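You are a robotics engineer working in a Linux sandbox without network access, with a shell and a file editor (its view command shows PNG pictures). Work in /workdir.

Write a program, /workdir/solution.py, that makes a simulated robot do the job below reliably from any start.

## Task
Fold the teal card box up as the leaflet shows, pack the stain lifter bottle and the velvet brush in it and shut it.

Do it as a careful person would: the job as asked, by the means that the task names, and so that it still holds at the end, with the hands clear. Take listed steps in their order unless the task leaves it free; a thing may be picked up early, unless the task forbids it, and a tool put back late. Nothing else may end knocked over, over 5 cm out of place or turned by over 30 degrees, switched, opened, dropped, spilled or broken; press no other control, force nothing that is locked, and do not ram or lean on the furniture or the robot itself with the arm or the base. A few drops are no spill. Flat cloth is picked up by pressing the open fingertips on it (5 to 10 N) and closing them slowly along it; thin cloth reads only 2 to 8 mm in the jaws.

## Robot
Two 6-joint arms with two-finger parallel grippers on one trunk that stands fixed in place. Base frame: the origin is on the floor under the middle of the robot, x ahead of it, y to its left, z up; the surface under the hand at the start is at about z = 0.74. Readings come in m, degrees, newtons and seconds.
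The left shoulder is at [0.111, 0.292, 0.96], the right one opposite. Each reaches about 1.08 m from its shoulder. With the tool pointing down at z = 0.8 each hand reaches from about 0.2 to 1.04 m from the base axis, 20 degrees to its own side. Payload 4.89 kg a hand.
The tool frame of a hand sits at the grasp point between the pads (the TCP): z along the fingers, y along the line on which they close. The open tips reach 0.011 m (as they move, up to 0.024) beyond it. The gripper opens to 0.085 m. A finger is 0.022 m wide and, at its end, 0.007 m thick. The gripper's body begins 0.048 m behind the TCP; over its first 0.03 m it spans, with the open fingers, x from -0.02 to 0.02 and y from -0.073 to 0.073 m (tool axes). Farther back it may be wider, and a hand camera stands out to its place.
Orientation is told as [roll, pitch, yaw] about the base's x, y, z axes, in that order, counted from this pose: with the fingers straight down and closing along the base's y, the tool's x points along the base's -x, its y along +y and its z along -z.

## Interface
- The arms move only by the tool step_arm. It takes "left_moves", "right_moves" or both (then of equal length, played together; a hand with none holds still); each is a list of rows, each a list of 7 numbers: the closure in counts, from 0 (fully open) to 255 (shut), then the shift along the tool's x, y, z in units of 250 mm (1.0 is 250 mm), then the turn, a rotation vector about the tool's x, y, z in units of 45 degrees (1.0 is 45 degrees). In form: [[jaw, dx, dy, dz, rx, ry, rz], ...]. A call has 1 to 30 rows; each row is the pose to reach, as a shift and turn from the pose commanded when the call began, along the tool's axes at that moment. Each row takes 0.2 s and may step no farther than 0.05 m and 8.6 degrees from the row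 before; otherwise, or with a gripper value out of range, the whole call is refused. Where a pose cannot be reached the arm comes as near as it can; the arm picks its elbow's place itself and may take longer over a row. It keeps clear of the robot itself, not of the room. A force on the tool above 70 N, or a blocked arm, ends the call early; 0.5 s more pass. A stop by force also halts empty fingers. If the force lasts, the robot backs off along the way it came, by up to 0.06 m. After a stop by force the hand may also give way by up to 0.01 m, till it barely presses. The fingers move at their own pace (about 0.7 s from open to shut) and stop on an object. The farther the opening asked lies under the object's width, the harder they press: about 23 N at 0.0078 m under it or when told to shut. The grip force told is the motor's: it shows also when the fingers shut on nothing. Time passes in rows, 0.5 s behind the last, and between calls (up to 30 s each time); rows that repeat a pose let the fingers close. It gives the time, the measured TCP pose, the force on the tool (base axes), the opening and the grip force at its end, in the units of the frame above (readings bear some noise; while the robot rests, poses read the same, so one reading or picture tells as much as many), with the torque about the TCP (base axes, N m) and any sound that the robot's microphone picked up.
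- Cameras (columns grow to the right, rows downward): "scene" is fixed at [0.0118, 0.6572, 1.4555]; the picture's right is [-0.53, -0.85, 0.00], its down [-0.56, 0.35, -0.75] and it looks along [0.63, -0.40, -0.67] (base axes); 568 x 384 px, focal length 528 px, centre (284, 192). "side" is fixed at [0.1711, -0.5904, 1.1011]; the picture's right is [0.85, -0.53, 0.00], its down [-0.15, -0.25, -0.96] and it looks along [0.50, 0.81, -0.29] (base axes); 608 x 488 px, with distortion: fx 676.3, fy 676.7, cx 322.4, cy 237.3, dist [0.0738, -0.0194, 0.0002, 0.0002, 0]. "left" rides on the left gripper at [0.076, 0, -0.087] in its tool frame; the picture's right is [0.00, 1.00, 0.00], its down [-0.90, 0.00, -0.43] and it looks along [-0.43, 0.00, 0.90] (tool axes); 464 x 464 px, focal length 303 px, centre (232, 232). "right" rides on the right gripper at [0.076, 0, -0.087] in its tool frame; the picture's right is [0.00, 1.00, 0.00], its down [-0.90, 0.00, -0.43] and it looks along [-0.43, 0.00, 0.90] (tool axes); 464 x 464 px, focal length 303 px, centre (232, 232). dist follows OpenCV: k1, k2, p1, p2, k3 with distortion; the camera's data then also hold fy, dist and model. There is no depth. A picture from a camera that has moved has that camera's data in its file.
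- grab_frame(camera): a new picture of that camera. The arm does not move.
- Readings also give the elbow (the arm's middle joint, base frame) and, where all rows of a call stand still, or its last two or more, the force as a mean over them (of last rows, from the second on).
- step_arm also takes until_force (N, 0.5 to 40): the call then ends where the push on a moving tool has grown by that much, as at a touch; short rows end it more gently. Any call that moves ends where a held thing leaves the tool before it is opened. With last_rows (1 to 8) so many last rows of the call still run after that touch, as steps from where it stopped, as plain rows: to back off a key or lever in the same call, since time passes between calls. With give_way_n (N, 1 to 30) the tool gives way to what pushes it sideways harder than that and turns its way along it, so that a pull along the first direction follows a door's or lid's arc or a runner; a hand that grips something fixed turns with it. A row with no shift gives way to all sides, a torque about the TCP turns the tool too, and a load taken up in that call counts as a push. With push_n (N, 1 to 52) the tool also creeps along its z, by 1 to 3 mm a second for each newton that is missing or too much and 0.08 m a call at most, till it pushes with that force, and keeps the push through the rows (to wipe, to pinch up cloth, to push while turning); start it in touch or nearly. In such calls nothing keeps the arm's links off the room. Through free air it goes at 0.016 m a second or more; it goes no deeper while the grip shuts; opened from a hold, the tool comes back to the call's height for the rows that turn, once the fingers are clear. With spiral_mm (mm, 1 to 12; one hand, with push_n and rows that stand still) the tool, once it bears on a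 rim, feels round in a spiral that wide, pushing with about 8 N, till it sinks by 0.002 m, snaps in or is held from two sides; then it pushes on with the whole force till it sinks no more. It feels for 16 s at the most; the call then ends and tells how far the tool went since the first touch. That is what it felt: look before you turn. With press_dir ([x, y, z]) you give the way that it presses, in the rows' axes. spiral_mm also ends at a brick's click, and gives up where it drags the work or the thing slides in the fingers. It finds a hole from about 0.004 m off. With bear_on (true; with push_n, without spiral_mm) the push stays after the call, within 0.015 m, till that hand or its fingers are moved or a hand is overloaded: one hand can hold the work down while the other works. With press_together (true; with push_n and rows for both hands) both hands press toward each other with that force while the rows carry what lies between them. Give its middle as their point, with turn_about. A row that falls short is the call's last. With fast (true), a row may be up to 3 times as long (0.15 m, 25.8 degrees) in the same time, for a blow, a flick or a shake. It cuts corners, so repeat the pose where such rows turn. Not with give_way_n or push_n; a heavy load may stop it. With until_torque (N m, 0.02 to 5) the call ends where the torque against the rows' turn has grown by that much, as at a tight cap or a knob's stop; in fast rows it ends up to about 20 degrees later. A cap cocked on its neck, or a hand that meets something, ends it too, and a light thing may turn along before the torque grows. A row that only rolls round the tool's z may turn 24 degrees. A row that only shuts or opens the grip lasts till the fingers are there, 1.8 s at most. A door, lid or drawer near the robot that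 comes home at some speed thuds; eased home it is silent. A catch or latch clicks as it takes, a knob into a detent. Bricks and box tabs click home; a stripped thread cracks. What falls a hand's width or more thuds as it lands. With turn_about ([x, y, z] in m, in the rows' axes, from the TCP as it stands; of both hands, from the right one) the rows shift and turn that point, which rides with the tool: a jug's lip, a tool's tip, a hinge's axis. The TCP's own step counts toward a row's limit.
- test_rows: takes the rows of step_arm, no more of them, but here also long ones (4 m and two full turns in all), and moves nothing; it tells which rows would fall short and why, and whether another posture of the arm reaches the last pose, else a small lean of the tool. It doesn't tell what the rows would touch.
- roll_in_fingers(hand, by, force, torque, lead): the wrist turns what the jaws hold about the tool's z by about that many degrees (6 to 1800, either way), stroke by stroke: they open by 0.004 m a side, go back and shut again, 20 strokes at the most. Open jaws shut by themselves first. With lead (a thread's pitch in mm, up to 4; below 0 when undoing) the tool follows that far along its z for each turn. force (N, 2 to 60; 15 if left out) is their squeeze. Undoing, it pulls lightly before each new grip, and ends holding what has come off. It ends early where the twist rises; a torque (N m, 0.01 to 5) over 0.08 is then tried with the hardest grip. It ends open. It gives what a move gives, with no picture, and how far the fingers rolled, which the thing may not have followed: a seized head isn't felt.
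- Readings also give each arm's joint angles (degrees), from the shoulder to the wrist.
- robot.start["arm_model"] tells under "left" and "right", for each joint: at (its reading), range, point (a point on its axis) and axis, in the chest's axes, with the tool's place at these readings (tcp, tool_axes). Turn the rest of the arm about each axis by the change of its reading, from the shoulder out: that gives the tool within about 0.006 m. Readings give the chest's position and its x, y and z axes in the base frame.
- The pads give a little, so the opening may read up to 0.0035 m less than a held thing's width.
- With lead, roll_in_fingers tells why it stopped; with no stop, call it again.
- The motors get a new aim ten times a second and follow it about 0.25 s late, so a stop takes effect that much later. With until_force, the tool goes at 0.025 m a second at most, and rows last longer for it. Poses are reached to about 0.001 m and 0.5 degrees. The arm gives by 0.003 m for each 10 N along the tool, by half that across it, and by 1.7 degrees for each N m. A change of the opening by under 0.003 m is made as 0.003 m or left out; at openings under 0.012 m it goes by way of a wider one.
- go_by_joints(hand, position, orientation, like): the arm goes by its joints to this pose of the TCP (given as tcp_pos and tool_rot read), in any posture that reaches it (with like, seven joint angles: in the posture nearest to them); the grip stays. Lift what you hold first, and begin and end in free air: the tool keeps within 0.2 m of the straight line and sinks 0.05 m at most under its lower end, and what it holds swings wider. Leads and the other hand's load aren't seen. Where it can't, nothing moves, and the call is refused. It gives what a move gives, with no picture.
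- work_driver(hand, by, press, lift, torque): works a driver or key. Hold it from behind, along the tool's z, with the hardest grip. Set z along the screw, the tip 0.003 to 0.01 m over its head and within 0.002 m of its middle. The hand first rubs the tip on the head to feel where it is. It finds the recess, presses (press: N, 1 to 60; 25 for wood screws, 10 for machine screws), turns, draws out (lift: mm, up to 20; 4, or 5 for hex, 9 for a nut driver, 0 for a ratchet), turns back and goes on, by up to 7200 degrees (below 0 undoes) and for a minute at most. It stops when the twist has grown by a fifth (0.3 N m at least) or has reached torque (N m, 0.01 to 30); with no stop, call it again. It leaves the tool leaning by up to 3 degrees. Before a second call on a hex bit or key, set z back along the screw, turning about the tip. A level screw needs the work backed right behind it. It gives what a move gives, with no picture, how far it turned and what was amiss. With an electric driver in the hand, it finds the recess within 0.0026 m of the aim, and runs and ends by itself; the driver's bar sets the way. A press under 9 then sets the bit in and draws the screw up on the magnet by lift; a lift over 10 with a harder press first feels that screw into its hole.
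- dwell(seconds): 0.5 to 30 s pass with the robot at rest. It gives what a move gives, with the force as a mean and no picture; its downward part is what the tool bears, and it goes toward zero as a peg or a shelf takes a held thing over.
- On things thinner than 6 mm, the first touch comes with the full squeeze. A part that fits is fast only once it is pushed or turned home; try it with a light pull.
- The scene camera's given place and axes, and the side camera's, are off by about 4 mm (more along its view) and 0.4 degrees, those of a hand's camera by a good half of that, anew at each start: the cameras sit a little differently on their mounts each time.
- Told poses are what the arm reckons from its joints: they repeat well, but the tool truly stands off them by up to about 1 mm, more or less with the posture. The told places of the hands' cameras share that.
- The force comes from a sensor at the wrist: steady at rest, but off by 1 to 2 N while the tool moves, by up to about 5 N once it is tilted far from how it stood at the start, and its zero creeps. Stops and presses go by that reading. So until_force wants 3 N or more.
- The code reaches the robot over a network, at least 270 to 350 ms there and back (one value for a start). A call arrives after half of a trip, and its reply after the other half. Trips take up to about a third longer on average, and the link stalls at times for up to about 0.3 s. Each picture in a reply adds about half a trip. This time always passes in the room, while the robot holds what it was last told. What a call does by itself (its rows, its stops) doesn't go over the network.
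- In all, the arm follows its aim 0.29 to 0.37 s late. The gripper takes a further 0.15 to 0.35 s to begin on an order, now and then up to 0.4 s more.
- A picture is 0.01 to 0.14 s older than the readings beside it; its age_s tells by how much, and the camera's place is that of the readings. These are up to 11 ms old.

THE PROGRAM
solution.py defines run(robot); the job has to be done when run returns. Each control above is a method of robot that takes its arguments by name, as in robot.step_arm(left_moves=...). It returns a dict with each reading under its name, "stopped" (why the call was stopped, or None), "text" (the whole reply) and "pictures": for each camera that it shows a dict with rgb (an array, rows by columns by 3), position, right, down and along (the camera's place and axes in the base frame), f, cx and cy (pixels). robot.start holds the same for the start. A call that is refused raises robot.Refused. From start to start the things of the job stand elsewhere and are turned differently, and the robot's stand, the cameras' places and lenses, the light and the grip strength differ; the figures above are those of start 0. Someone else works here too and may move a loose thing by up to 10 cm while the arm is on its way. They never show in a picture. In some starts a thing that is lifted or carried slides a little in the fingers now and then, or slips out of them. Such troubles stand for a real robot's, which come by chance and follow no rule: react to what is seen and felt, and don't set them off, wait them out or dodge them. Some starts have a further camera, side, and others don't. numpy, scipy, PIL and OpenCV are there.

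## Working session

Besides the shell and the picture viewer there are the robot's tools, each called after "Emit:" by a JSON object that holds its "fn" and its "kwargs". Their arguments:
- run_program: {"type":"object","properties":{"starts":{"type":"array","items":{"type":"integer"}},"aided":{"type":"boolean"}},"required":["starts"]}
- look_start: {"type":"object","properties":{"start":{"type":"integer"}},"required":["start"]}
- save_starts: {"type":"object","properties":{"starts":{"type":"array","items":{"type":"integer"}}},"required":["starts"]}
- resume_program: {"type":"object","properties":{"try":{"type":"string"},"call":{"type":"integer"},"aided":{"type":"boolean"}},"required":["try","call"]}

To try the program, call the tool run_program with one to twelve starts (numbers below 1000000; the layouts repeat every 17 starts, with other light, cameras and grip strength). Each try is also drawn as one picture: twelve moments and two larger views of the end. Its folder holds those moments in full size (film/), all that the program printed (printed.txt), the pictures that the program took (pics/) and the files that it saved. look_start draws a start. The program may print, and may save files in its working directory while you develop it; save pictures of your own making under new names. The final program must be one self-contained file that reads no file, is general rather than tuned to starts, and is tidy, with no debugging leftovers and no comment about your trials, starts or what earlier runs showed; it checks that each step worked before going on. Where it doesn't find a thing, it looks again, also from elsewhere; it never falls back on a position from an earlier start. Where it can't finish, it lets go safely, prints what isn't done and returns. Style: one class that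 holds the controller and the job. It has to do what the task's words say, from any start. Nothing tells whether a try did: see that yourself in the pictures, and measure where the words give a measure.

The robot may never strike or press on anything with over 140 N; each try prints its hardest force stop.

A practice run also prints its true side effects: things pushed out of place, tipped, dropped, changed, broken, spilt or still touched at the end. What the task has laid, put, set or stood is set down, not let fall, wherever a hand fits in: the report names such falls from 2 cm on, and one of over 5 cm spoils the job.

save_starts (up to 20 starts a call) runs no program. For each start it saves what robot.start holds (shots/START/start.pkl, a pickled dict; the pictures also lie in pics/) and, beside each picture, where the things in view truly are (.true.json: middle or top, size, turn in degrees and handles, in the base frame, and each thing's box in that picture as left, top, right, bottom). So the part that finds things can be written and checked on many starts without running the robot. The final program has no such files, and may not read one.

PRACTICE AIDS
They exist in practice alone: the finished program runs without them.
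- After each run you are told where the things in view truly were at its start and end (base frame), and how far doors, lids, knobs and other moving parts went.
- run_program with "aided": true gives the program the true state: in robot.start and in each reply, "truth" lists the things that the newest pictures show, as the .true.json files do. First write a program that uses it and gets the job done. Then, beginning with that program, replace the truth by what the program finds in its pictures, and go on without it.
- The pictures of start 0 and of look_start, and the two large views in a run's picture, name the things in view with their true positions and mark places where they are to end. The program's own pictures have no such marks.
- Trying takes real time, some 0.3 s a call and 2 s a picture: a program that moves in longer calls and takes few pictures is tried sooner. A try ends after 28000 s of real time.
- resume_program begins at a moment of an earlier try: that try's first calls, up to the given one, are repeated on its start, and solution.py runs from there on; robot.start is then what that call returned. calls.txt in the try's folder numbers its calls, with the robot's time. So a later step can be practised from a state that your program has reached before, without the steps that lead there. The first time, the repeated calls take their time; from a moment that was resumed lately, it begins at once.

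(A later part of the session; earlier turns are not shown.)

```bash
cd /workdir && cat src/3_vision.py src/4_room.py
```

```text
    # ------------------------------------------------------------------ pictures

    def photo(self, hand):
        """A picture from a hand's camera. Its label is 1 on teal card, -1 on the room and 0 on the robot."""
        picture = self.robot.grab_frame(camera=hand)["pictures"][hand]
        view = {"hand": hand, "place": 1000 * vec(*picture["position"]), "f": picture["f"],
                "axes": np.array([picture["right"], picture["down"], picture["along"]], float),
                "centre": vec(picture["cx"], picture["cy"]) - 0.5, "rgb": picture["rgb"].astype(np.float32)}
        clear = np.ones(view["rgb"].shape[:2], np.uint8)
        place, axes = self.measured(hand)
        half, end = self.gap(hand) / 2, tip(gap=max(self.gap(hand), 9.7))[2]
        for side in (-1, 1):
            finger = [(x * wide, side * y, z) for x in (-1, 1) for wide, y, z in (
                (13, half - 2, end + 2), (13, half + 16, end + 2), (20, half + 34, end - 45), (22, 76, -45),
                (22, half - 2, -45))]
            pixels = self.project(view, vec(*finger) @ axes.T + place)
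            cv2.fillConvexPoly(clear, cv2.convexHull(pixels.astype(np.int32)), 0)
        red, green, _ = cv2.split(cv2.GaussianBlur(view["rgb"], (0, 0), 0.8))
        card, room = green > 1.3 * red + 6, (green < 1.05 * red) & (red > 75)
        view.update(clear=clear.astype(np.float32), teal=green - red, label=(card.astype(np.float32) - room) * clear)
        return view

    def camera(self, view, state=None):
        """Place and axes of a view's camera, with the errors of its mount and arm taken out."""
        hand = view["hand"]
        axes = Rotation.from_rotvec(self.error(hand, "tilt", state), degrees=True).as_matrix() @ view["axes"]
        return view["place"] + self.error(hand, "mount", state) @ view["axes"] + self.error(hand, "arm", state), axes

    def project(self, view, points, state=None):
        place, axes = self.camera(view, state)
        local = (points - place) @ axes.T
        return view["centre"] + view["f"] * local[..., :2] / np.maximum(local[..., 2:], 5)

    @staticmethod
    def sample(image, pixels):
        """An image's values at a two-dimensional array of pixels; 0 outside it."""
        return cv2.remap(image, pixels.astype(np.float32), None, cv2.INTER_LINEAR)

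    # ------------------------------------------------------------------ finding the box

    def placed(self, state):
        """For each panel, the matrix and shift that take its flat points to the base frame."""
        origin, basis = self.frame(state)
        out = {None: (basis, origin)}
        for name, (parent, crease, way, _) in PANELS.items():
            axes, shift = out[parent]
            fold, pivot = turn((way[1], -way[0], 0), state.get(name, 0)), vec(*crease, CARD / 2)
            out[name] = axes @ fold, shift + axes @ (pivot - fold @ pivot)
        return out

    def faces(self, view, state):
        """For each panel, the corners (on the flat blank) and pixels of the face that the camera sees."""
        eye, placed, out = self.camera(view, state)[0], self.placed(state), {}
        for name, (*_, corners) in PANELS.items():
            axes, shift = placed[name]
            flat = np.c_[corners, np.full(len(corners), CARD * (axes[:, 2] @ (eye - shift) > CARD / 2))]
            out[name] = flat, self.project(view, flat @ axes.T + shift, state)
        return out

    def silhouette(self, view, state):
        mask = np.zeros(view["label"].shape, np.float32)
        for _, pixels in self.faces(view, state).values():
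            cv2.fillPoly(mask, [np.round(8 * pixels).astype(np.int32)], 1, shift=3)
        return mask

    def agreement(self, views, state):
        """Teal pixels less pixels of the room that the box would cover."""
        return sum(float((self.silhouette(view, state) * view["label"]).sum()) for view in views)

    def search(self, views, reach, swing):
        """Shift and turn the box, as it is folded, to where it covers the most teal."""
        placed, points = self.placed(self.state), []
        grid = np.mgrid[-135:140:18, -178:314:18].reshape(2, -1).T
        for name, (*_, corners) in PANELS.items():
            inside = [(*p, CARD) for p in grid.tolist() if cv2.pointPolygonTest(np.float32(corners), p, False) > 0]
            points += [placed[name][0] @ p + placed[name][1] for p in inside]
        for step, reach, swing in ((10, reach, swing), (3, 9, 4.5)):
            origin, best = self.frame()[0], (-np.inf,)
            shifts = np.mgrid[-reach:reach + 1:step, -reach:reach + 1:step, 0:1].reshape(3, -1).T
            for angle in np.arange(-swing, swing + 1, step / 2):
                turned = (points - origin) @ turn(Z, angle).T + origin
                score = sum(self.sample(view["label"], self.project(view, turned + shifts[:, None])).sum(1)
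                            for view in views)
                if score.max() > best[0]:
                    best = score.max(), shifts[score.argmax()], angle, turned
            _, shift, angle, turned = best
            points = turned + shift
            self.state.update(x=origin[0] + shift[0], y=origin[1] + shift[1], yaw=self.state["yaw"] + angle)

    def scan(self, views, name):
        """Set one crease to the angle that agrees best with the pictures, leaning to the expected one."""
        expected = self.state[name]
        self.state[name] = max(np.r_[expected, 0:131:5], key=lambda angle: (
            self.agreement(views, {**self.state, name: angle}) - 6 * abs(angle - expected)))

    def edges(self, view, band):
        """Match points of the box's outline with teal edges at most band pixels away.

        Gives for each match its panel's number, its place on the flat blank, the outward normal in the
        picture and the edge's pixel; and the number of outline points that lay in clear view.
        """
        owners, points, normals = [], [], []
        for number, (flat, corners) in enumerate(self.faces(view, self.state).values()):
            sense = np.sign(cv2.contourArea(np.float32(corners), True))
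            for a, b, along in zip(flat, np.roll(flat, -1, 0), np.roll(corners, -1, 0) - corners):
                count = int(min(np.linalg.norm(b - a) / 3, np.linalg.norm(along) / 5))
                owners += [number] * count
                points += list(np.linspace(a, b, count + 2)[1:-1])
                normals += [sense * vec(along[1], -along[0]) / (np.linalg.norm(along) + 1e-9)] * count
        owners, points, normals = np.array(owners), np.array(points), np.array(normals)
        pixels = self.project(view, self.on_box(owners, points, self.state))
        offsets = np.arange(-band - 3, band + 3.1, 0.5)
        lines = pixels[:, None] + offsets[:, None] * normals[:, None]
        covered, kind = self.sample(self.silhouette(view, self.state), lines), self.sample(view["label"], lines)
        usable = ((covered[:, (offsets > 2) & (offsets < 6)].max(1) < 0.5) & (covered[:, offsets == -3][:, 0] > 0.5)
                  & (self.sample(view["clear"], lines)[:, abs(offsets) < 5].min(1) > 0.9))
        teal = self.sample(view["teal"], lines)
        drop = (teal[:, 5:-7] - teal[:, 7:-5]) * (kind[:, :-12] > 0.5) * (kind[:, 12:] < -0.5)
        inner = offsets[6:-6]
        peak = np.argmax(drop * (1 - 0.3 * abs(inner) / band), 1)
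        height = drop[np.arange(len(drop)), peak]
        weight = np.maximum(drop - 0.5 * height[:, None], 0) * (abs(inner - inner[peak][:, None]) < 2.1)
        found = usable & (height > 8)
        targets = pixels[found] + ((weight @ inner)[found] / weight.sum(1)[found])[:, None] * normals[found]
        telling = (abs(kind[:, abs(offsets) == 4]) > 0.5).all(1)
        return owners[found], points[found], normals[found], targets, int((found | usable & telling).sum())

    def on_box(self, owners, points, state):
        """Points of the flat blank, each with its panel's number, in the base frame."""
        axes, shifts = map(np.array, zip(*map(self.placed(state).get, PANELS)))
        return np.einsum("nij,nj->ni", axes[owners], points) + shifts[owners]

    def fit(self, views, spread, bands=(14, 9, 5, 3, 3)):
        """Fit the entries of the state named in spread (each with its likely error) to the teal edges.

        Returns for each view how many points of the outline lie on an edge, and how many are in clear view.
        """
        keys, scale = list(spread), vec(*spread.values())
        prior = values = vec(*[self.state.get(key, 0) for key in keys])

        def misses(matches, trial):
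            state = {**self.state, **dict(zip(keys, trial))}
            return np.concatenate([((self.project(view, self.on_box(owners, points, state), state) - targets) * normals).sum(1)
                                   for view, (owners, points, normals, targets, _) in zip(views, matches)])

        for band in bands:
            matches = [self.edges(view, band) for view in views]
            miss, step = misses(matches, values), np.zeros(len(keys))
            slope = np.stack([(misses(matches, values + 0.01 * unit) - miss) / 0.01 for unit in np.eye(len(keys))], 1)
            for _ in range(6):
                weight = 0.3 / (1 + ((miss + slope @ step) / (band / 2.5)) ** 2) ** 2
                step = -np.linalg.solve(slope.T @ (weight[:, None] * slope) + np.diag(scale ** -2.0),
                                        slope.T @ (weight * miss) + (values - prior) / scale ** 2)
            values = values + step
            self.state.update(zip(keys, values))
        close = np.split(abs(miss + slope @ step) < 2.5, np.cumsum([len(match[0]) for match in matches]))
        return np.array([(hits.sum(), match[4]) for hits, match in zip(close, matches)])

    def locate(self, *doubtful, hands=HANDS):
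        """Bring the box's place and angles up to date from new pictures; doubtful creases may be at any angle."""
        views, before = [self.photo(hand) for hand in hands], dict(self.state)
        spread = {"x": 6, "y": 6, "yaw": 2}
        spread.update({name: 10 if name in doubtful else 4 for name in PANELS if name in doubtful or before[name] != 0})
        for reach, swing in ((0, 0), (20, 5), (130, 40)):
            self.state = dict(before)
            if reach:
                self.search(views, reach, swing)
            for name in doubtful:
                self.scan(views, name)
            hits, seen = self.fit(views, spread).sum(0)
            if hits > max(0.7 * seen, 30):
                return views
        self.state = before
        raise RuntimeError("the box doesn't look as expected")

    # ------------------------------------------------------------------ the table and the things on it

    def footprint(self, corners, state=None):
        """An outline in the box frame as x and y in the base frame."""
        origin, basis = self.frame(state)
        return origin[:2] + np.array(corners, float) @ basis[:2, :2].T

    @staticmethod
    def cells(*outlines, grow=0):
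        """The cells of ROOM that lie within grow of any of the outlines."""
        inside = np.zeros(ROOM.shape[:2], np.uint8)
        for outline in outlines:
            cv2.fillPoly(inside, [np.round((outline - ROOM[0, 0]) / CELL)[:, ::-1].astype(np.int32)], 1)
        return CELL * distance_transform_edt(inside == 0) <= grow

    def from_above(self, view, height):
        """A view on a level plane over ROOM: its colours, their yellowness against the table's, a weight."""
        points = np.dstack([ROOM, np.full(ROOM.shape[:2], self.state["z"] + height)])
        pixels, sight = self.project(view, points), points - view["place"]
        seen = self.sample(cv2.erode(view["clear"], np.ones((7, 7)), borderValue=0), pixels) > 0.99
        colours = self.sample(view["rgb"], pixels) + 5
        yellow = 1 - colours[..., 2] / colours[..., 1] - self.tint.get(view["hand"], 0)
        return colours, yellow, seen * (300 * abs(sight[..., 2]) / (sight ** 2).sum(-1)) ** 3

    def map_table(self, views):
        """Learn the table's tint in each camera, its front and right edges, and the cells that are free."""
        blank = self.cells(*[self.footprint(panel[3]) for panel in PANELS.values()], grow=6)
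        rim = ~blank & self.cells(self.footprint(both_sides((139, -180), (139, 314))), grow=60)
        self.tint, above = {}, []
        for view in views:
            colours, yellow, weight = self.from_above(view, 0)
            red, green, _ = cv2.split(colours)
            warm = (green < 1.05 * red) & (green > 0.62 * red) & (red > 80)
            above.append((view["hand"], yellow, warm, weight * np.where(green > 240, 0.02, 1)))
        for hand in HANDS:
            self.tint[hand] = np.median(np.concatenate(
                [yellow[rim & warm & (weight > 0.05)] for seer, yellow, warm, weight in above if seer == hand]))
        votes = sum(weight * np.where(warm & (yellow > self.tint[hand] - 0.13), 2, -1)
                    for hand, yellow, warm, weight in above)
        bare = binary_opening((cv2.GaussianBlur(votes, (0, 0), 1.5) > 0) | blank, iterations=3)
        parts = label(bare)[0]
        self.bare = parts == np.bincount(parts[blank & bare]).argmax()
        wood = self.bare & ~blank
        self.edge = vec(np.median(ROOM[wood.argmax(0), 0, 0][wood.any(0)]), np.median(ROOM[0, wood.argmax(1), 1][wood.any(1)]))
        self.bare &= (ROOM > self.edge).all(-1)

    def spot(self, name, views, allowed, lift=0):
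        """The best match for an item's outline among the allowed cells: its middle, its heading and a score."""
        length, width, height, tints = ITEMS[name]
        slopes, tint, total = 0, 0, 1e-3
        for view in views:
            colours, yellow, weight = self.from_above(view, height + lift)
            level = -yellow / 0.03 if name == "bottle" else np.log(colours.sum(-1)) / 0.025
            slopes = slopes + weight * np.array(np.gradient(cv2.GaussianBlur(level, (0, 0), 1.2)))
            tint, total = tint + weight * yellow, total + weight
        slopes, tint = np.float32(slopes / total), tint / total
        allowed = allowed & (cv2.blur(np.float32((tint > tints[0]) & (tint < tints[1])), (13, 13)) > 0.7)

        def match(heading):
            along, across = vec(cos(heading), sin(heading)), vec(-sin(heading), cos(heading))
            sides = []
            for normal, depth, way, span in ((along, length, across, width - 22), (across, width, along, length - 26)):
                rise = np.tanh(np.tensordot(np.float32(normal), slopes, 1))
                for side in (-1, 1):
                    points = side * normal * depth / 2 + np.linspace(-span, span, span // 7 + 1)[:, None] / 2 * way
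                    sides.append(-side * np.mean([np.roll(rise, p, (0, 1)) for p in np.int32(np.round(-points / CELL))], 0))
            return (np.mean(sides, 0) + np.min(sides, 0)) / 2 * allowed

        rough = max(range(0, 180, 6), key=lambda angle: match(angle).max())
        angles = rough + np.arange(-9, 9.1, 1.5)
        scores = np.array([match(angle) for angle in angles])
        near = np.linalg.norm(ROOM - ROOM[np.unravel_index(scores.argmax(), scores.shape)[1:]], axis=-1) < 12
        weights = np.maximum(scores[:, near] - 0.8 * scores.max(), 1e-9)
        middle, heading = np.average(ROOM[near], 0, weights.sum(0)), np.average(angles, weights=weights.sum(1))
        if name == "bottle":
            along = vec(cos(heading), sin(heading))
            ahead, behind = (tint[np.linalg.norm(ROOM - middle - side * 58 * along, axis=-1) < 9].mean() for side in (1, -1))
            middle = middle + 10 * along * (1 if ahead > behind else -1)
        return middle, heading, scores.max()
```

```bash
cd /workdir && cat src/5_prepare.py
```

```text
    def find(self, name, views, near=None):
        """Note where an item lies on the table, if the views show it (within 140 mm of near, if given)."""
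        allowed = distance_transform_edt(distance_transform_edt(~self.bare) < 25) > 22
        if near is not None:
            allowed = allowed & (np.linalg.norm(ROOM - near, axis=-1) < 140)
        middle, heading, score = self.spot(name, views, allowed)
        self.items.pop(name, None)
        if score > 0.7:
            self.items[name] = middle, heading
        return name in self.items

    def look_over(self, shift=(0, 0)):
        """Pictures from high over the table, with the fingers open and shut so that they hide different parts."""
        for hand in HANDS:
            self.withdraw(hand, 250)
        views = []
        for opening in (OPEN, 0):
            self.opening = dict.fromkeys(HANDS, opening)
            self.play({hand: [(vec(550 + shift[0], y + shift[1], TABLE + 320), tool())]
                       for hand, y in zip(HANDS, (580, 20))}, wait=0.6, free=True)
            views += [self.photo(hand) for hand in HANDS]
        return views

    def look_for(self, name):
        for shift in ((0, 0), (60, -110), (30, 110), (-70, 0)):
            if self.find(name, self.look_over(shift)):
                return
        raise RuntimeError(f"the {name} isn't to be seen")

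    # ------------------------------------------------------------------ getting ready

    def survey(self):
        """Find the blank, calibrate both cameras on it, feel the table's height and map what lies about."""
        for shift in ((0, 0), (0, -150), (0, 150)):
            views = self.look_over(shift)
            plane = np.dstack([ROOM, np.full(ROOM.shape[:2], TABLE)])
            parts = label(sum(self.sample(view["label"], self.project(view, plane)) for view in views) > 0.5)[0]
            largest = parts == np.argmax(np.r_[0, np.bincount(parts.ravel())[1:]])
            if parts.any() and largest.sum() * CELL ** 2 > 50000:
                break
        else:
            raise RuntimeError("the blank isn't to be seen")
        middle = ROOM[largest].mean(0)
        self.state = {"x": middle[0], "y": middle[1], "z": TABLE, "yaw": 0.0, **dict.fromkeys(PANELS, 0.0)}
        self.search(views, 110, 180)
        self.mirror = 1 if cos(self.state["yaw"]) > 0 else -1
        self.aft, self.fore = HANDS[::self.mirror]
        for yaw in (-90, 90):
            self.play({hand: [(vec(min(middle[0], 620), middle[1] + side * 175, TABLE + 200), tool(yaw))]
                       for hand, side in zip(HANDS, (1, -1))}, free=True)
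            views += [self.photo(hand) for hand in HANDS]
        spread = {"x": 10, "y": 10, "yaw": 5}
        for hand in HANDS:
            spread.update({(hand, kind, i): size for kind, size in (("mount", 3), ("tilt", 0.25)) for i in range(3)})
            spread.update({(hand, "arm", i): 1 for i in range(2)})
        rough = dict(self.state)
        if any(hits < 0.75 * seen - 10 for hits, seen in self.fit(views, {**spread, "z": 15})):
            raise RuntimeError("the pictures of the blank don't agree")
        heights = {hand: self.feel_table(hand) for hand in HANDS}
        self.state = {**rough, "z": np.mean(list(heights.values()))}
        self.state.update({(hand, "arm", 2): self.state["z"] - height for hand, height in heights.items()})
        self.fit(views, spread)
        self.map_table(views)
        for name in ITEMS:
            if not self.find(name, views):
                self.look_for(name)

    def pressing(self, hand):
        """Tool axes, lowest point and place along the blank of a hand that presses on it, leaning to its own end."""
        return (tool(0, 30), tip(0, 7), 200) if hand == self.aft else (tool(0, -25), tip(0, -7), -20)

    def feel_table(self, hand):
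        """The table's height as this arm tells it."""
        axes, point, y = self.pressing(hand)
        self.hover(hand, (0, y, 18), axes, point)
        if not self.go(hand, [(0, y, -12)], axes, point, pace=2.5, until_force=4):
            raise RuntimeError("the table isn't where it was seen")
        self.go(hand, [self.where(hand, point) - 2.5 * Z], axes, point, wait=0.4)
        height = self.state["z"] + self.where(hand, point)[2] - 2.3
        self.go(hand, [(0, y, 150)], axes, point, free=True)
        return height

    def outline(self, middle, heading, length=118, width=44):
        """Corners of a rectangle on the table."""
        return middle + np.array(both_sides((length / 2, -width / 2), (length / 2, width / 2))) @ turn(Z, heading)[:2, :2].T

    def clearance(self, taken):
        """A function that gives the distance of base points from the cells taken, below 0 among them."""
        field = CELL * (distance_transform_edt(~taken) - distance_transform_edt(taken))
        return lambda points: map_coordinates(field, np.moveaxis((points - ROOM[0, 0]) / CELL, -1, 0), order=1, mode="nearest")

    def standing(self):
        """The cells of things that must stay where they are."""
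        loose = self.cells(*[self.outline(*place) for place in self.items.values()], grow=14)
        return binary_opening(~self.bare & ~loose & (ROOM > self.edge + 12).all(-1), iterations=6)

    def plan(self):
        """The place for the blank that needs the least shifting and leaves both arms reach and room."""
        now = vec(self.state["x"], self.state["y"], (self.state["yaw"] + 90) % 180 - 90)
        options = np.vstack([now, np.mgrid[540:721:6, -240:241:10, -15:16:3].reshape(3, -1).T + (0, now[1], 0)])
        along = self.mirror * np.stack([-sin(options[:, 2]), cos(options[:, 2])], 1)
        out = np.stack([cos(options[:, 2]), sin(options[:, 2])], 1)

        def spots(points):
            points = np.array(points, float)
            return options[:, None, :2] + points[:, :1] * out[:, None] + points[:, 1:2] * along[:, None]

        def excess(hand, x, y, z, lean=0):
            tips = np.c_[spots([(x, y)])[:, 0], np.full(len(options), self.state["z"] + z)]
            return np.maximum(self.stretch(hand, tips, np.c_[-sin(lean) * along, np.full(len(options), -cos(lean))]) - SPAN, 0)

        rim = np.concatenate([np.linspace(a, b, 4) for a, b in zip(ZONE, np.roll(ZONE, 1, 0))])
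        room = self.clearance(self.standing())(spots(rim)).min(1)
        footing = (spots(FOOTHOLDS) - self.edge).min((1, 2))
        cost = 0.03 * np.linalg.norm(options[:, :2] - now[:2], axis=1) + 0.1 * abs(options[:, 2] - now[2])
        cost += 0.2 * abs(options[:, 2]) + 3 * np.maximum(abs(options[:, 2]) - 15, 0)
        cost += sum(0.3 * np.maximum(22 - margin, 0) + 4 * np.maximum(6 - margin, 0) for margin in (room, footing))
        cost += 3 * (excess(self.fore, 157, -10, 85) + excess(self.fore, 0, 165, 85, -25) + excess(self.aft, 0, 50, 85, 30)
                     + excess(self.aft, 0, 2, 200, 30) + excess(self.aft, -87, 160, 130, 10)
                     + np.minimum(excess(self.fore, 145, 200, 85), excess(self.aft, 136, 118, 85)))
        for place in self.items.values():
            margin = self.clearance(self.cells(self.outline(*place)))(spots(rim)).min(1)
            offset = place[0] - options[:, :2]
            within = (abs((offset * out).sum(1)) < 140) & (abs((offset * along).sum(1) - 65) < 250)
            cost += np.where(within | (margin < 8), 22, 0.2 * np.maximum(20 - margin, 0))
        x, y, yaw = options[cost.argmin()]
        return {**self.state, "x": x, "y": y, "yaw": self.state["yaw"] + yaw - now[2]}

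    def between(self, goal, share):
        return {**self.state, **{key: self.state[key] + share * (goal[key] - self.state[key]) for key in ("x", "y", "yaw")}}

    def make_room(self):
        """Put aside what lies in the way and drag the blank to its working place with a finger of each hand."""
        self.park_both()
        goal = self.plan()
        for _ in range(8):
            blank = [self.footprint(panel[3], self.between(goal, share))
                     for panel in PANELS.values() for share in np.linspace(0, 1, 6)]
            needed = self.cells(self.footprint(ZONE, goal), *blank)
            for name, place in list(self.items.items()):
                if (needed & self.cells(self.outline(*place), grow=2)).any():
                    self.put_aside(name, needed)
                    self.park_both()
            distance = np.linalg.norm(self.footprint(ZONE, goal) - self.footprint(ZONE), axis=1).max()
            if distance < 6:
                return
            ways = {hand: self.pressing(hand) for hand in HANDS}

            def move(heights, state=None, **options):
                self.play({hand: self.poses(hand, [(0, y, z) for z in heights], axes, point, state)
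                           for hand, (axes, point, y) in ways.items()}, **options)

            move([85, 14], free=True)
            move([-5], pace=5)
            aim = self.between(goal, min(1.2, 170 / distance))
            move([-5], aim, pace=9)
            move([130], aim, free=True)
            self.state = self.between(aim, 0.8)
            self.locate()
        raise RuntimeError("the blank doesn't come to its place")

    def put_aside(self, name, needed):
        """Lay an item on the nearest free part of the table."""
        middle, heading = self.items[name]
        hand = self.nearest_hand(middle)
        others = self.cells(*[self.outline(*place) for other, place in self.items.items() if other != name])
        room, apart = self.clearance(self.standing() | others), self.clearance(needed)
        options = ROOM[::5, ::5].reshape(-1, 2)
        tips = np.c_[options, np.full(len(options), self.state["z"] + 130)]
        base = 0.03 * np.linalg.norm(options - middle, axis=1) + np.maximum(self.stretch(hand, tips, -Z) - SPAN + 20, 0)
        best = (np.inf,)
        for way in range(0, 180, 15):
            ends = self.outline((0, 0), way)
            body = options[:, None] + np.concatenate([ends, (ends + np.roll(ends, 1, 0)) / 2])
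            fingers = options[:, None] + self.outline((0, 0), way, 30, 110)
            cost = base + 0.02 * abs((way - heading + 90) % 180 - 90)
            for margin, wanted in ((room(body).min(1), 25), (room(fingers).min(1), 20), (apart(body).min(1), 20),
                                   ((body - self.edge).min((1, 2)) + 10, 25)):
                cost = cost + 0.3 * np.maximum(wanted - margin, 0) + 3 * np.maximum(6 - margin, 0)
            best = min(best, (cost.min(), cost.argmin(), way))
        self.carry(name, hand, options[best[1]], best[2], 0, [45])
        self.items[name] = options[best[1]], best[2]

    # ------------------------------------------------------------------ carrying the items

    def nearest_hand(self, middle):
        return min(HANDS, key=lambda hand: self.stretch(hand, vec(*middle, self.state["z"]), -Z))

    def grips(self, hand, middle, heading, target, way, height):
        """Tool axes for taking an item and for laying it down; a lean along the item adds reach."""
        best = (np.inf,)
        for lean in (0, -15, 15, -30, 30):
            for flip_taken, flip_laid in np.ndindex(2, 2):
                taken = tool(heading + 180 * flip_taken) @ turn(Y, lean)
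                laid = tool(way + 180 * flip_laid) @ turn(Y, lean)
                cost = 0.5 * abs(lean) + 20 * max(-taken[0, 2], 0)
                for place, axes, z in ((middle, taken, max(height, 130)), (target, laid, height)):
                    yaw = abs(self.split(axes)[3])
                    cost += 0.05 * yaw + 3 * max(yaw - 108, 0)
                    cost += 3 * max(self.stretch(hand, vec(*place, self.state["z"] + z), axes[:, 2]) - SPAN, 0)
                if cost < best[0]:
                    best = cost, taken, laid, tip(gap=40) + 11 * abs(np.tan(np.radians(lean))) * Z
        return best[1:]

    def carry(self, name, hand, target, way, floor, heights):
        """Take an item and lay it at target, heading way, on a floor of that height.

        heights are those of the fingertips at evenly spaced points of the way.
        """
        width, table = ITEMS[name][1], self.state["z"]
        for _ in range(8):
            if name not in self.items:
                self.look_for(name)
            middle, heading = self.items[name]
            taken, laid, point = self.grips(hand, middle, heading, target, way, max(heights))

            def over(place, z, axes=taken):
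                return self.pose(hand, vec(*place, table + z), axes, point)

            self.opening[hand] = width + 28
            self.withdraw(hand, max(*heights, 130))
            self.play({hand: [over(middle, max(*heights, 130)), over(middle, 130)]}, free=True)
            if not self.find(name, [self.photo(hand)], middle):
                continue
            swing = (self.items[name][1] - heading + 90) % 180 - 90
            if np.linalg.norm(self.items[name][0] - middle) > 15 or abs(swing) > 10:
                continue
            middle, taken = self.items[name][0], turn(Z, swing) @ taken
            self.play({hand: [over(middle, 34, taken)]}, pace=25, free=True)
            if self.play({hand: [over(middle, 4, taken)]}, until_force=6):
                continue
            self.grip(hand, 0)
            if abs(self.gap(hand) - width) < 5:
                break
            self.grip(hand, width + 28)
        else:
            raise RuntimeError(f"the {name} can't be taken")
        self.held = hand
        del self.items[name]
        shares = np.linspace(0, 1, max(len(heights), 2))
        blend = self.rows((vec(0, 0, 0), taken), [(vec(len(shares) * 20, 0, 0), laid)], 1)
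        track = [over(middle + share * (target - middle), z, blend[int(share * (len(blend) - 1))][1])
                 for share, z in zip(shares, np.resize(heights, len(shares)))]
        self.play({hand: [over(middle, 20, taken)]}, pace=8)
        self.play({hand: track}, pace=25, free=True)
        if abs(self.gap(hand) - width) > 5:
            raise RuntimeError(f"the {name} slipped out of the fingers")
        self.play({hand: [over(target, floor + 3, laid)]}, until_force=6)
        if self.where(hand, point)[2] > floor + 16:
            raise RuntimeError(f"the {name} doesn't go down")
        self.grip(hand, width + 9)
        self.held = None
        self.play({hand: [over(target, floor + 35, laid), over(target, 130, laid)]}, pace=20, free=True)
```

```bash
cd /workdir && cat src/6_fold.py src/9_tail.py
```

```text
    # ------------------------------------------------------------------ folding

    def park(self, hand):
        """Take a hand to its own end of the box, from where its camera sees it."""
        if hand == self.fore:
            self.hover(hand, (0, -170, 170), tool(90))
        else:
            self.hover(hand, (0, 300, 210), tool(-90))

    def park_both(self, *doubtful):
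        for hand in sorted(HANDS, key=lambda hand: self.where(hand)[2], reverse=True):
            self.park(hand)
        return self.locate(*doubtful)

    def hold(self, hand, y, press):
        """Pin the card to the table at y on its middle line; press is how far the arm is sprung."""
        axes, point, _ = self.pressing(hand)
        here = self.where(hand, point)
        if abs(here[1] - y) > 20 or here[2] > 6:
            self.park(self.fore if hand == self.aft else self.aft)
            self.hover(hand, (0, y, 85), axes, point)
            self.locate()
            self.go(hand, [(0, y, 70), (0, y, 14)], axes, point, pace=25, free=True)
            self.go(hand, [(0, y, -press)], axes, point, pace=6)

    def fold(self, hand, name, hinge, length, axes, top, wait, least):
        """Fold a panel up from the table and over to top, so that it springs back to least or more.

        A flat panel is first broken out of the plane by pressing on its edge and rising.
        """
        way = PANELS[name][2]
        corner = tip(-11 * np.sign(axes[:, 0] @ way))
        drop = 0.27 * length
        arm, radius = length - 10.5, length - drop + 2

        def at(out, up):
            return hinge + out * way + up * Z

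        def arc(angle):
            if angle < 90:
                return at((length - 1) * cos(angle) + 1.5 * sin(angle), max(2, 1.5 + length * sin(angle) - drop))
            return at(radius * cos(angle) + 1.5 * sin(angle), 1.5 + radius * sin(angle) - 1.5 * cos(angle))

        for _ in range(6):
            self.hover(hand, at(length + 7, 85), axes, corner)
            self.locate(name)
            if self.state[name] > least:
                return
            self.go(hand, [at(length + 7, 70), at(length + 7, 8)], axes, corner, pace=25, free=True)
            if self.state[name] < 7:
                self.go(hand, [at(length + 7, -0.5), at(arm, -0.5)]
                        + [at(arm * cos(a), arm * sin(a) - 0.5) for a in np.linspace(0, 50, 8)[1:]], axes, corner, pace=5.5)
                self.go(hand, [at(length + 7, arm * sin(50))], axes, corner, pace=15)
                self.state[name] = 15.0
            else:
                self.go(hand, [at(length + 4, 2)] + [arc(a) for a in np.linspace(20, top, 14)], axes, corner, wait=wait)
                self.go(hand, [arc(a) for a in np.linspace(top, 50, 6)[1:]] + [at(length * cos(50) + 5, 65)], axes, corner)
                self.state[name] = 0.6 * top - 7
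        raise RuntimeError(f"the {name} doesn't stay up")

    def fold_sides(self):
        self.hold(self.aft, 50, 20)
        for which, sign in SIDES.items():
            self.fold(self.fore, which + " side", vec(sign * 91.4, -10, 0), 48, tool(), 156, 3.5, 72)

    def fold_ears(self, hand, end, way):
        """Sweep both ears at one end round their creases, well past square."""
        for which, sign in SIDES.items():
            name = f"{which} {end} ear"

            def swept(angle, z=14):
                return sign * (94 - 42 * sin(angle) + 13 * cos(angle)), way * (75.7 + 42 * cos(angle) + 13 * sin(angle)), z

            for _ in range(3):
                self.hover(hand, (sign * 136, way * 118, 85), tool())
                self.locate(name)
                if self.state[name] > 60:
                    break
                self.go(hand, [(sign * 136, way * 118, 14)], tool(), pace=25, free=True)
                self.go(hand, [swept(angle) for angle in np.linspace(0, 157, 14)], tool(), wait=3)
                self.go(hand, [swept(angle) for angle in np.linspace(157, 60, 6)[1:]] + [swept(60, 85)], tool())
                self.state[name] = 90.0
            else:
                raise RuntimeError(f"the {name} doesn't stay in")

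    def fold_front_ears(self):
        self.hold(self.aft, 50, 20)
        self.fold_ears(self.fore, "front", -1)
        for sign in SIDES.values():
            corner = tip(sign * 11)
            self.hover(self.fore, (sign * 110, -50, 32), tool(), corner)
            self.go(self.fore, [(sign * 91, -50, 32), (sign * 110, -50, 32)], tool(), corner, pace=10)

    def raise_front_wall(self):
        """Curl the flat end off the table, then swing it up against the ears."""
        hand, axes, corner = self.fore, tool(90), tip(-11)
        self.hold(self.aft, 50, 20)

        def at(out, up):
            return 0, -79.1 - out, up

        def arc(angle):
            return at(90 * cos(angle), max(2, 90 * sin(angle) - 10.5))

        for _ in range(5):
            self.hover(hand, at(108, 110), axes, corner)
            self.locate("front wall", "inner wall")
            if self.state["front wall"] > 30:
                return
            self.go(hand, [at(108, 70), at(108, 8)], axes, corner, pace=25, free=True)
            if self.state["front wall"] + self.state["wall top"] + self.state["inner wall"] < 10:
                self.go(hand, [at(108, -0.5), at(93, -0.5), at(91, 12), at(87, 24), at(81, 33), at(75, 38)],
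                        axes, corner, pace=5.5, wait=1.5)
                self.go(hand, [at(87, 28), at(108, 22)], axes, corner, pace=10)
                self.state.update({"wall top": 4.0, "inner wall": 20.0})
            else:
                self.go(hand, [at(106, 2)] + [arc(a) for a in np.linspace(8, 100, 16)], axes, corner, wait=2.5)
                self.go(hand, [arc(a) for a in np.linspace(100, 50, 5)[1:]] + [at(80, 85)], axes, corner)
                self.state["front wall"] = 45.0
        raise RuntimeError("the front wall doesn't stay up")

    @staticmethod
    def on_inner_wall(front, top, inner, along):
        """A point on the inner wall's outer face for these crease angles."""
        def way(angle):
            return vec(0, -cos(angle), sin(angle))
        slope = front + top + inner
        return vec(0, -79.1, 1.5) + 48.1 * way(front) + 6.7 * way(front + top) + along * way(slope) + 1.5 * way(slope - 90)

    def roll_inner_wall(self):
        """Crease the wall's top over the ears, roll the inner wall down and press its tabs into their slots."""
        hand, axes, lead, trail = self.fore, tool(90), tip(-11), tip(11)
        self.hold(self.aft, 50, 20)
        self.heard = ""
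        self.hover(hand, (0, -150, 120), axes, lead)
        self.locate("front wall", "inner wall")
        self.go(hand, [(0, -160, 85), (0, -149, 52)], axes, lead, free=True)
        self.go(hand, [(0, -128, 52), (0, -117, 56), (0, -105, 61), (0, -89, 66), (0, -72, 66.5)], axes, lead, pace=8)
        self.go(hand, [(0, -65, 62), (0, -61, 57), (0, -60, 52), (0, -60, 34)], axes, lead, pace=2, wait=4)
        self.go(hand, [(0, -61, 54), (0, -70, 70), (0, -85, 95)], axes, lead, pace=10, free=True)
        self.state.update({"front wall": 52.0, "wall top": 52.0, "inner wall": 21.0})
        self.locate()
        self.go(hand, [(0, -76, 95)] + [self.on_inner_wall(*angles, 46) + 2 * Y for angles in (
            (52, 52, 20), (62, 56, 24), (72, 62, 27), (80, 68, 29))], axes, lead, pace=10)
        self.go(hand, [(0, -54, 44), (0, -54, 33), (0, -54, 12)], [axes] + [tool(90, 10)] * 2, trail, pace=3)
        self.go(hand, [(0, -82, 11)], tool(90, 10), trail, pace=2, wait=1)
        self.go(hand, [(0, -55, 11), (0, -50, 80)], [tool(90, 10), axes], trail, pace=12)
        self.go(hand, [(0, -74, 80), (0, -74, 56)], axes, free=True)
        self.go(hand, [(0, -74, 36)], axes, pace=1.5, wait=2)
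        self.go(hand, [(0, -74, 85)], axes, pace=15)
        self.state.update({"front wall": 90.0, "wall top": 90.0, "inner wall": 90.0})
        self.state.update({which + " side": 90.0 for which in SIDES})
        self.hover(hand, (0, -130, 110), axes)
        self.locate("front wall", "inner wall")
        if "click" not in self.heard or self.state["front wall"] < 82:
            raise RuntimeError("the tabs haven't clicked home")

    def helper_and_worker(self):
        """For the ears and wings at the back: the arm that reaches their far side more easily does the folding."""
        origin, basis = self.frame()
        return sorted(HANDS, key=lambda hand: -self.stretch(hand, origin + basis @ (140, 160, 0), -Z))

    def fold_back_ears(self):
        helper, worker = self.helper_and_worker()
        self.hold(helper, 0 if helper == self.fore else 252, 14)
        self.fold_ears(worker, "back", 1)

    def fold_lid(self):
        helper, worker = self.helper_and_worker()
        self.hold(helper, 165 if helper == self.fore else 252, 14)
        for which, sign in SIDES.items():
            hinge = vec(sign * 87, 215 if helper == self.fore else 202, 0)
            self.fold(worker, which + " wing", hinge, 39, tool(), 165, 3.5, 82)
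        self.hold(self.fore, 165, 14)
        self.fold(self.aft, "flap", vec(0, 275.1, 0), 38.4, tool(-90), 126, 1.5, 58)

    @staticmethod
    def on_lid(wall, lid, along, flap=None, out=0):
        """A point on the lid's outer face or, with a flap angle, that far out on the flap's."""
        def way(angle):
            return vec(0, cos(angle), sin(angle))
        slope = wall + lid + (flap or 0)
        return vec(0, 79.1, 1.5) + 47.9 * way(wall) + along * way(wall + lid) + out * way(slope) + 1.5 * way(slope - 90)

    def raise_back_wall(self):
        """Lift the lid by a wing till it stays off the table, then push it upright from underneath."""
        hand, axes, corner = self.aft, tool(90, 55), tip(11)
        self.hold(self.fore, 0, 10)
        for _ in range(5):
            self.hover(hand, (0, 335, 150), tool(90, 40))
            self.locate("back wall")
            if self.state["back wall"] > 30:
                return
            if self.state["back wall"] < 9:
                crease, grasp = vec(0, 79.1, 1.5), vec(-86, 225, 16)
                angles = np.r_[0:49:4, 40:15:-8]
                places = [crease + turn(X, a) @ (grasp + min(a / 5, 3) * Y - crease) for a in angles]
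                leans = [tool(90, 50 - a) for a in angles]
                self.hover(hand, grasp + 45 * Z, leans[0], opening=30)
                self.go(hand, [grasp], leans[0], pace=12)
                self.grip(hand, 0)
                self.go(hand, places, leans)
                self.grip(hand, 30)
                self.go(hand, [places[-1] + 60 * Z], leans[-1], pace=20)
                self.state["back wall"] = 13.0
            else:
                self.go(hand, [(0, 335, 100), (0, 300, 30)], axes, corner, free=True)
                self.go(hand, [(0, 247, 22)] + [self.on_lid(a, 0, 123) for a in np.linspace(8, 91, 17)[1:]]
                        + [self.on_lid(91, a, 123) for a in (7, 14)], axes, corner, wait=3.5)
                self.go(hand, [self.on_lid(a, 0, 123) for a in np.linspace(91, 33, 7)] + [(0, 300, 75)], axes, corner)
                self.state["back wall"] = 41.0
        raise RuntimeError("the back wall doesn't stay up")

    # ------------------------------------------------------------------ packing and shutting

    def pack(self, name):
        """Lay an item lengthwise in its own half of the box and see that it is there."""
        for _ in range(3):
            self.park_both()
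            target = self.footprint([(32 if name == "bottle" else -35, 2)])[0]
            if name not in self.items:
                self.look_for(name)
            middle = self.items[name][0]
            hand = self.nearest_hand(middle)
            origin, basis = self.frame()
            behind = (np.linspace(middle, target, 9) - origin[:2]) @ basis[:2, 1]
            heights = np.interp(behind, (30, 160), (75, 200))
            self.carry(name, hand, target, self.state["yaw"] + 90, CARD, heights)
            return

    def shut(self):
        """Push the lid over, tuck its flap in behind the front wall with the other hand and press it home."""
        fore, aft, pusher, tucker = self.fore, self.aft, tool(90, 55), tool(90, -20)

        def push(wall, lid, along=85):
            normal = vec(0, sin(wall + lid), -cos(wall + lid))
            return self.on_lid(wall, lid, along) + normal * (11 * abs(pusher[:, 0] @ normal))

        def tuck(lid, flap, out=26):
            return self.on_lid(90.5, lid, 148.1, flap, out)

        self.park_both("back wall")
        self.hover(fore, (0, -80, 60), tucker)
        self.go(fore, [(0, -80, 44)], tucker, pace=5)
        self.hover(aft, (0, 310, 150), pusher)
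        self.locate()
        self.go(aft, [(0, 300, 110), (0, 260, 50)], pusher, free=True)
        self.go(aft, [push(a, 0, 85 + 0.8 * max(0, 70 - a)) for a in np.linspace(33, 91, 9)]
                + [push(91, a) for a in np.linspace(0, 55, 9)[1:]], pusher)
        self.go(fore, [(0, -84, 56), (0, -125, 75)], tucker, free=True)
        self.go(aft, [push(90.5, 61), push(90.5, 67)], pusher)
        self.go(fore, [(0, -105, 95)] + [tuck(67, a) for a in (50, 65, 80, 95, 105, 114)], tucker, tip(-11))
        closing = ((71, 26), (74, 26), (76, 26), (78, 23), (79.5, 19))
        self.play({aft: self.poses(aft, [push(90.5, a) for a, _ in closing], pusher),
                   fore: self.poses(fore, [tuck(a, 112, out) for a, out in closing], tucker, tip(-11))})
        self.go(fore, [(0, -95, 70), (0, -130, 100)], tucker)
        self.go(aft, [push(90.5, a) for a in (84, 90, 97)], pusher, pace=2.5, wait=2.5)
        self.go(aft, [push(90.5, a) for a in (88, 80, 50)], pusher, pace=8)
        self.state.update({"back wall": 88.0, "lid": 94.0, "flap": 86.0})
        self.park_both("lid", "flap")
        if self.state["back wall"] + self.state["lid"] < 176:
            raise RuntimeError("the lid hasn't stayed shut")


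def run(robot):
    BoxPacker(robot).run()
```

```bash
cd /workdir && cat dev/b.py dev/devtail.py dev/off.py dev/L dev/mo.py
```

```text
#!/usr/bin/env python3
# b.py final | b.py [last=N] [strict=1] [from=RUN:STEP] [x=extra.py]
import sys,glob,pickle
src=lambda pat:''.join(open(f).read() for f in sorted(glob.glob('/workdir/src/'+pat)))
if sys.argv[1:]==['final']: open('/workdir/solution.py','w').write(src('[0-9]_*.py')); sys.exit()
o=dict(a.split('=') for a in sys.argv[1:]); res=None
if 'from' in o:
    r,k=o['from'].split(':'); d=glob.glob(f'/workdir/runs/{r}*')[0]; t,res=pickle.load(open(d+'/marks.pkl','rb'))[int(k)]
    print(d,t,[l.strip() for l in open(d+'/calls.txt') if abs(float(l.split()[1])-t)<0.11])
s=src('[0-8]_*.py')+open('/workdir/dev/devtail.py').read()+f"RES={res!r}\nLAST={o.get('last',99)}\nSTRICT={o.get('strict',0)}\n"
if 'x' in o: s+=open('/workdir/dev/'+o['x']).read()
compile(s,'s','exec'); open('/workdir/solution.py','w').write(s)


import pickle,base64,zlib,time,traceback
np.set_printoptions(precision=1,suppress=True,linewidth=220)
_log=open('log.txt','w')
def log(*a): print(*a,file=_log); _log.flush()
TRUE={'front wall':'front wall','wall top':'wall top','inner wall':'inner wall','back wall':'back wall','lid':'lid','flap':'lid flap'}
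PIV={'back wall':(0,79.1),'front wall':(0,-79.1),'left side':(-91.4,0),'right side':(91.4,0)}
def short(n): return {'lid':'ld','flap':'fl'}.get(n) or ''.join(w[0] for w in n.split()).replace('fw','fW' if 'wing' in n else 'fw')
class Dev(BoxPacker):
    def __init__(s,robot):
        super().__init__(robot); s.n=0; s.first=0; s.prev={}
        if RES:
            d=pickle.loads(zlib.decompress(base64.b64decode(RES))); s.__dict__.update(d)
        s.marks={}; s.saved=[]
    def truth(s): return {t['name'].replace('teal card box ',''):t for t in s.reply.get('truth',[])}
    def true_state(s):
        T=s.truth(); out={}
        A=[(p,T[n]['pivot'][:2]) for n,p in PIV.items() if n in T]
        if len(A)>=2:
            a=np.array([p for p,_ in A]); b=1000*np.array([q for _,q in A]); u=a-a.mean(0); v=b-b.mean(0)
            yaw=np.degrees(np.arctan2((u[:,0]*v[:,1]-u[:,1]*v[:,0]).sum(),(u*v).sum())); o=b.mean(0)-turn(Z,yaw)[:2,:2]@a.mean(0)
            out.update(x=o[0],y=o[1],yaw=yaw)
        for n in PANELS:
            t=TRUE.get(n)
            if n.split()[0] in SIDES: t=('right ' if SIDES[n.split()[0]]*s.mirror>0 else 'left ')+n.split(' ',1)[1].replace('wing','lid wing')
            if t in T: out[n]=T[t]['now']
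        return out
    def offset(s,t):
        if 'x' not in t: return '-'
        return np.r_[s.frame()[1][:2,:2].T@vec(s.state['x']-t['x'],s.state['y']-t['y']),(s.state['yaw']-t['yaw']+180)%360-180]
    def play(s,tracks,*a,**k):
        try: return super().play(tracks,*a,**k)
        finally:
            t=s.true_state(); ch=' '.join(f'{short(n)}={t[n]:.0f}' for n in PANELS if n in t and abs(t[n]-s.prev.get(n,0))>1)
            s.prev.update({n:t[n] for n in PANELS if n in t and abs(t[n]-s.prev.get(n,0))>1})
            for n,q in s.truth().items():
                if n in('velvet brush','stain lifter bottle'):
                    c=1000*np.array(q['centre'])
                    if np.linalg.norm(c-s.prev.get(n,0))>4: ch+=f' {n[-6:]}@{c} y{q["yaw"]} t{q["tilt"]}'; s.prev[n]=c
            log(f"  {s.reply['time_s']:6.1f}",*[f"{'F' if h==s.fore else 'B'} {s.where(h)} f{s.frame()[1].T@s.force(h)}"+(f' g{s.gap(h):.0f}' if s.gap(h)>1 else '') for h in tracks],ch,s.reply.get('heard') or '',(s.reply['stopped'] or '')[:70])
    def fit(s,*a,**k):
        s.q=super().fit(*a,**k); return s.q
    def photo(s,h):
        v=super().photo(h); s.n+=1; return v
    def locate(s,*d,**k):
        before=dict(s.state); t0=time.process_time(); V=[]; ph=s.photo
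        s.photo=lambda h:(V.append(ph(h)),V[-1])[1]
        try: return super().locate(*d,**k)
        finally:
            del s.photo
            t=s.true_state(); s.saved.append(dict(t=s.reply['time_s'],before=before,after=dict(s.state),true=t,doubt=d,mirror=s.mirror,views=[{**v,'rgb':v['rgb'].astype('u1'),'clear':v['clear'].astype('u1'),'teal':v['teal'].astype('f2'),'label':v['label'].astype('i1')} for v in V]))
            log(f"L{len(s.saved)-1} err",s.offset(t),s.q.tolist(),' '.join(f"{short(n)}={s.state[n]:.0f}"+(f"({t[n]:.0f})" if n in t else '') for n in PANELS if n in d or (n in t and abs(t[n]-s.state[n])>6) or (not t and abs(before[n]-s.state[n])>6)),f'{time.process_time()-t0:.1f}s')
    def spot(s,name,*a,**k):
        r=super().spot(name,*a,**k); q=[t for n,t in s.truth().items() if n.endswith(name)]
        log('spot',name,r[0],round(r[1],1),round(float(r[2]),2),*([r[0]-1000*vec(*q[0]['centre'][:2]),round((r[1]-q[0]['yaw']+90)%180-90,1)] if q else [])); return r
    def map_table(s,views):
        super().map_table(views); log('calib',s.q.tolist(),'z',round(s.state['z'],1),[s.error(h,k).round(1).tolist() for h in HANDS for k in('arm','mount')],s.offset(s.true_state()),'edge',s.edge)
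        pickle.dump(([{**v,'rgb':v['rgb'].astype('u1')} for v in views],dict(s.state),s.mirror,s.truth()),open('survey.pkl','wb'))
    def plan(s):
        g=super().plan(); log('plan',vec(s.state['x'],s.state['y'],s.state['yaw']),vec(g['x'],g['y'],g['yaw'])); return g
    def steps_of_job(s):
        def wrap(i,w,f):
            def g():
                keep={k:v for k,v in s.__dict__.items() if k not in('robot','reply','marks','saved')}; keep['first']=i
                s.marks.setdefault(i,(s.reply['time_s'],base64.b64encode(zlib.compress(pickle.dumps(keep))).decode())); pickle.dump(s.marks,open('marks.pkl','wb'))
                log('==',i,w,s.reply['time_s'])
                try: f()
                except RuntimeError as e:
                    log('!!',e)
                    if STRICT: raise SystemError(e)
                    raise
            return g
        return [(w,wrap(i,w,f)) for i,(w,f) in enumerate(super().steps_of_job()) if s.first<=i<=LAST]
def run(robot):
    d=CLASS(robot)
    try: d.run()
    except Exception as e: log(traceback.format_exc()[-700:]); print('EXC',e)
    finally: pickle.dump(d.saved,open('looks.pkl','wb'))
CLASS=Dev
# offline harness: builds class J from src parts
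import sys,pickle,glob,time
sys.path.insert(0,'/workdir/dev')
from ortho import pose as truepose
src=open('/workdir/src/0_head.py').read()+'\n\nclass J:\n'+''.join(open(f).read() for f in sorted(glob.glob('/workdir/src/[2-8]_*.py')))
exec(compile(src,'src','exec'),globals())
np.set_printoptions(precision=2,suppress=True,linewidth=200)
class Fake:
    def grab_frame(s,camera): return {'pictures':{camera:s.pic}}
def mkview(c,h,pic,meas,gap):
    c.robot=Fake(); c.robot.pic=pic; c.measured=lambda h:meas; c.gap=lambda h:gap
    return c.photo(h)
def overlay(c,v,band=3,sc=2):
    im=v['rgb'][:,:,::-1].astype('u1').copy(); im[v['clear']==0]//=2; im[v['clear']==0,2]+=60
    im=cv2.resize(im,None,fx=sc,fy=sc,interpolation=cv2.INTER_CUBIC)
    for n,(f,p) in c.faces(v,c.state).items(): cv2.polylines(im,[np.round(((p+.5)*sc-.5)*8).astype('i4')],True,(255,0,255),1,cv2.LINE_AA,3)
    for p in c.edges(v,band)[2]: cv2.circle(im,tuple(np.round((p+.5)*sc-.5).astype(int)),1,(0,0,255),-1)
    return im
def tile(ims,cols,out='/workdir/dev/a.png'):
    ims=list(ims)
    while len(ims)%cols: ims.append(ims[0]*0)
    cv2.imwrite(out,np.vstack([np.hstack(ims[k:k+cols]) for k in range(0,len(ims),cols)]))
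ls -d /workdir/runs/* | tail -1
import sys,cv2,numpy as np,glob,os
# mo.py out cols scale files...
out,cols,sc=sys.argv[1],int(sys.argv[2]),float(sys.argv[3])
ims=[]
for f in sys.argv[4:]:
    im=cv2.imread(f); im=cv2.resize(im,None,fx=sc,fy=sc,interpolation=cv2.INTER_CUBIC if sc>1 else cv2.INTER_AREA)
    cv2.putText(im,os.path.basename(f)[:-4],(5,18),0,0.6,(0,0,255),2); ims.append(im)
H=max(i.shape[0] for i in ims);W=max(i.shape[1] for i in ims)
ims=[np.pad(i,((0,H-i.shape[0]),(0,W-i.shape[1]),(0,0))) for i in ims]
while len(ims)%cols: ims.append(ims[0]*0)
cv2.imwrite(out,np.vstack([np.hstack(ims[k:k+cols]) for k in range(0,len(ims),cols)]))
```

```bash
cd /workdir && python3 dev/b.py strict=1 && wc -l solution.py
```

```text
1125 solution.py
```

Emit:
{"fn": "run_program", "kwargs": {"starts": [4], "aided": true}}

```text
start 4: the program ran to its end; ended at 125 s after 73 calls; force stops 0; side effects: none; picture: runs/037_start4/film.png
truly, at the start (base frame, m): teal card box middle [0.632, 0.276, 0.741], turned -175.0 degrees; stain lifter bottle middle [0.557, 0.537, 0.75], turned 8.0 degrees; teal card box inside top [0.632, 0.274, 0.743], turned -175.0 degrees; velvet brush middle [0.729, -0.105, 0.751], turned 94.0 degrees; teal card box right front ear middle [0.507, 0.369, 0.741], turned to -0.0 degrees (shut 90.0, open 0.0); teal card box inner wall middle [0.617, 0.433, 0.741], turned to 0.0 degrees (shut 90.0, open 0.0); teal card box wall top middle [0.62, 0.406, 0.741], turned to -0.0 degrees (shut 90.0, open 0.0); teal card box front wall middle [0.622, 0.379, 0.741], turned to -0.0 degrees (shut 90.0, open 0.0); teal card box lid flap middle [0.66, -0.018, 0.741], turned to 0.0 degrees (shut 90.0, open 0.0); scrap tray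 middle [0.535, 0.715, 0.755], turned -90.0 degrees; teal card box right lid wing middle [0.546, 0.063, 0.741], turned to 0.0 degrees (shut 90.0, open 0.0); teal card box right side middle [0.517, 0.265, 0.741], turned to 0.0 degrees (shut 90.0, open 0.0); teal card box lid middle [0.651, 0.075, 0.741], turned to 0.0 degrees (shut 90.0, open 0.0); teal card box right back ear middle [0.527, 0.163, 0.741], turned to 0.0 degrees (shut 90.0, open 0.0); teal card box back wall middle [0.642, 0.173, 0.741], turned to -0.0 degrees (shut 90.0, open 0.0); teal card box left lid wing middle [0.756, 0.082, 0.741], turned to 0.0 degrees (shut 90.0, open 0.0)
truly, at the end (base frame, m): teal card box middle [0.612, 0.276, 0.742], turned -177.0 degrees; stain lifter bottle middle [0.557, 0.537, 0.75], turned 8.0 degrees; teal card box inside top [0.612, 0.274, 0.743], turned -177.0 degrees; velvet brush middle [0.729, -0.105, 0.751], turned 94.0 degrees; teal card box lid middle [0.621, 0.075, 0.742], turned to 0.0 degrees (shut 90.0, open 0.0); teal card box front wall middle [0.607, 0.379, 0.742], turned to 0.1 degrees (shut 90.0, open 0.0); teal card box lid flap middle [0.626, -0.019, 0.742], turned to 0.1 degrees (shut 90.0, open 0.0); teal card box right lid wing middle [0.516, 0.067, 0.742], turned to 0.2 degrees (shut 90.0, open 0.0); teal card box back wall middle [0.617, 0.172, 0.742], turned to -0.0 degrees (shut 90.0, open 0.0); teal card box wall top middle [0.606, 0.406, 0.742], turned to -0.0 degrees (shut 90.0, open 0.0); teal card box left lid wing middle [0.727, 0.076, 0.742], turned to 0.2 degrees (shut 90.0, open 0.0); teal card box right side middle [0.496, 0.27, 0.742], turned to 0.1 degrees (shut 90.0, open 0.0); teal card box left side middle [0.728, 0.281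, 0.742], turned to 0.1 degrees (shut 90.0, open 0.0); teal card box inner wall middle [0.605, 0.433, 0.742], turned to -0.0 degrees (shut 90.0, open 0.0); teal card box right front ear middle [0.492, 0.375, 0.742], turned to 0.0 degrees (shut 90.0, open 0.0); teal card box left front ear middle [0.722, 0.386, 0.742], turned to 0.0 degrees (shut 90.0, open 0.0)
truly, parts that move: teal card box right front ear turns from 90 (shut) to 0 (open) degrees: -0 at the start, -0 to -0 on the way, 0 at the end; teal card box inner wall turns from 90 (shut) to 0 (open) degrees: 0 at the start, 0 to 0 on the way, -0 at the end; teal card box wall top turns from 90 (shut) to 0 (open) degrees: -0 at the start, -0 to -0 on the way, -0 at the end; teal card box front wall turns from 90 (shut) to 0 (open) degrees: -0 at the start, -0 to 0.1 on the way, 0.1 at the end; teal card box lid flap turns from 90 (shut) to 0 (open) degrees: 0 at the start, 0 to 0.1 on the way, 0.1 at the end; teal card box right lid wing turns from 90 (shut) to 0 (open) degrees: 0 at the start, 0 to 0.2 on the way, 0.2 at the end; teal card box right side turns from 90 (shut) to 0 (open) degrees: 0 at the start, 0 to 0.1 on the way, 0.1 at the end; teal card box lid turns from 90 (shut) to 0 (open) degrees: 0 at the start, 0 to 0 on the way, 0 at the end
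EXC the blank doesn't come to its place
```

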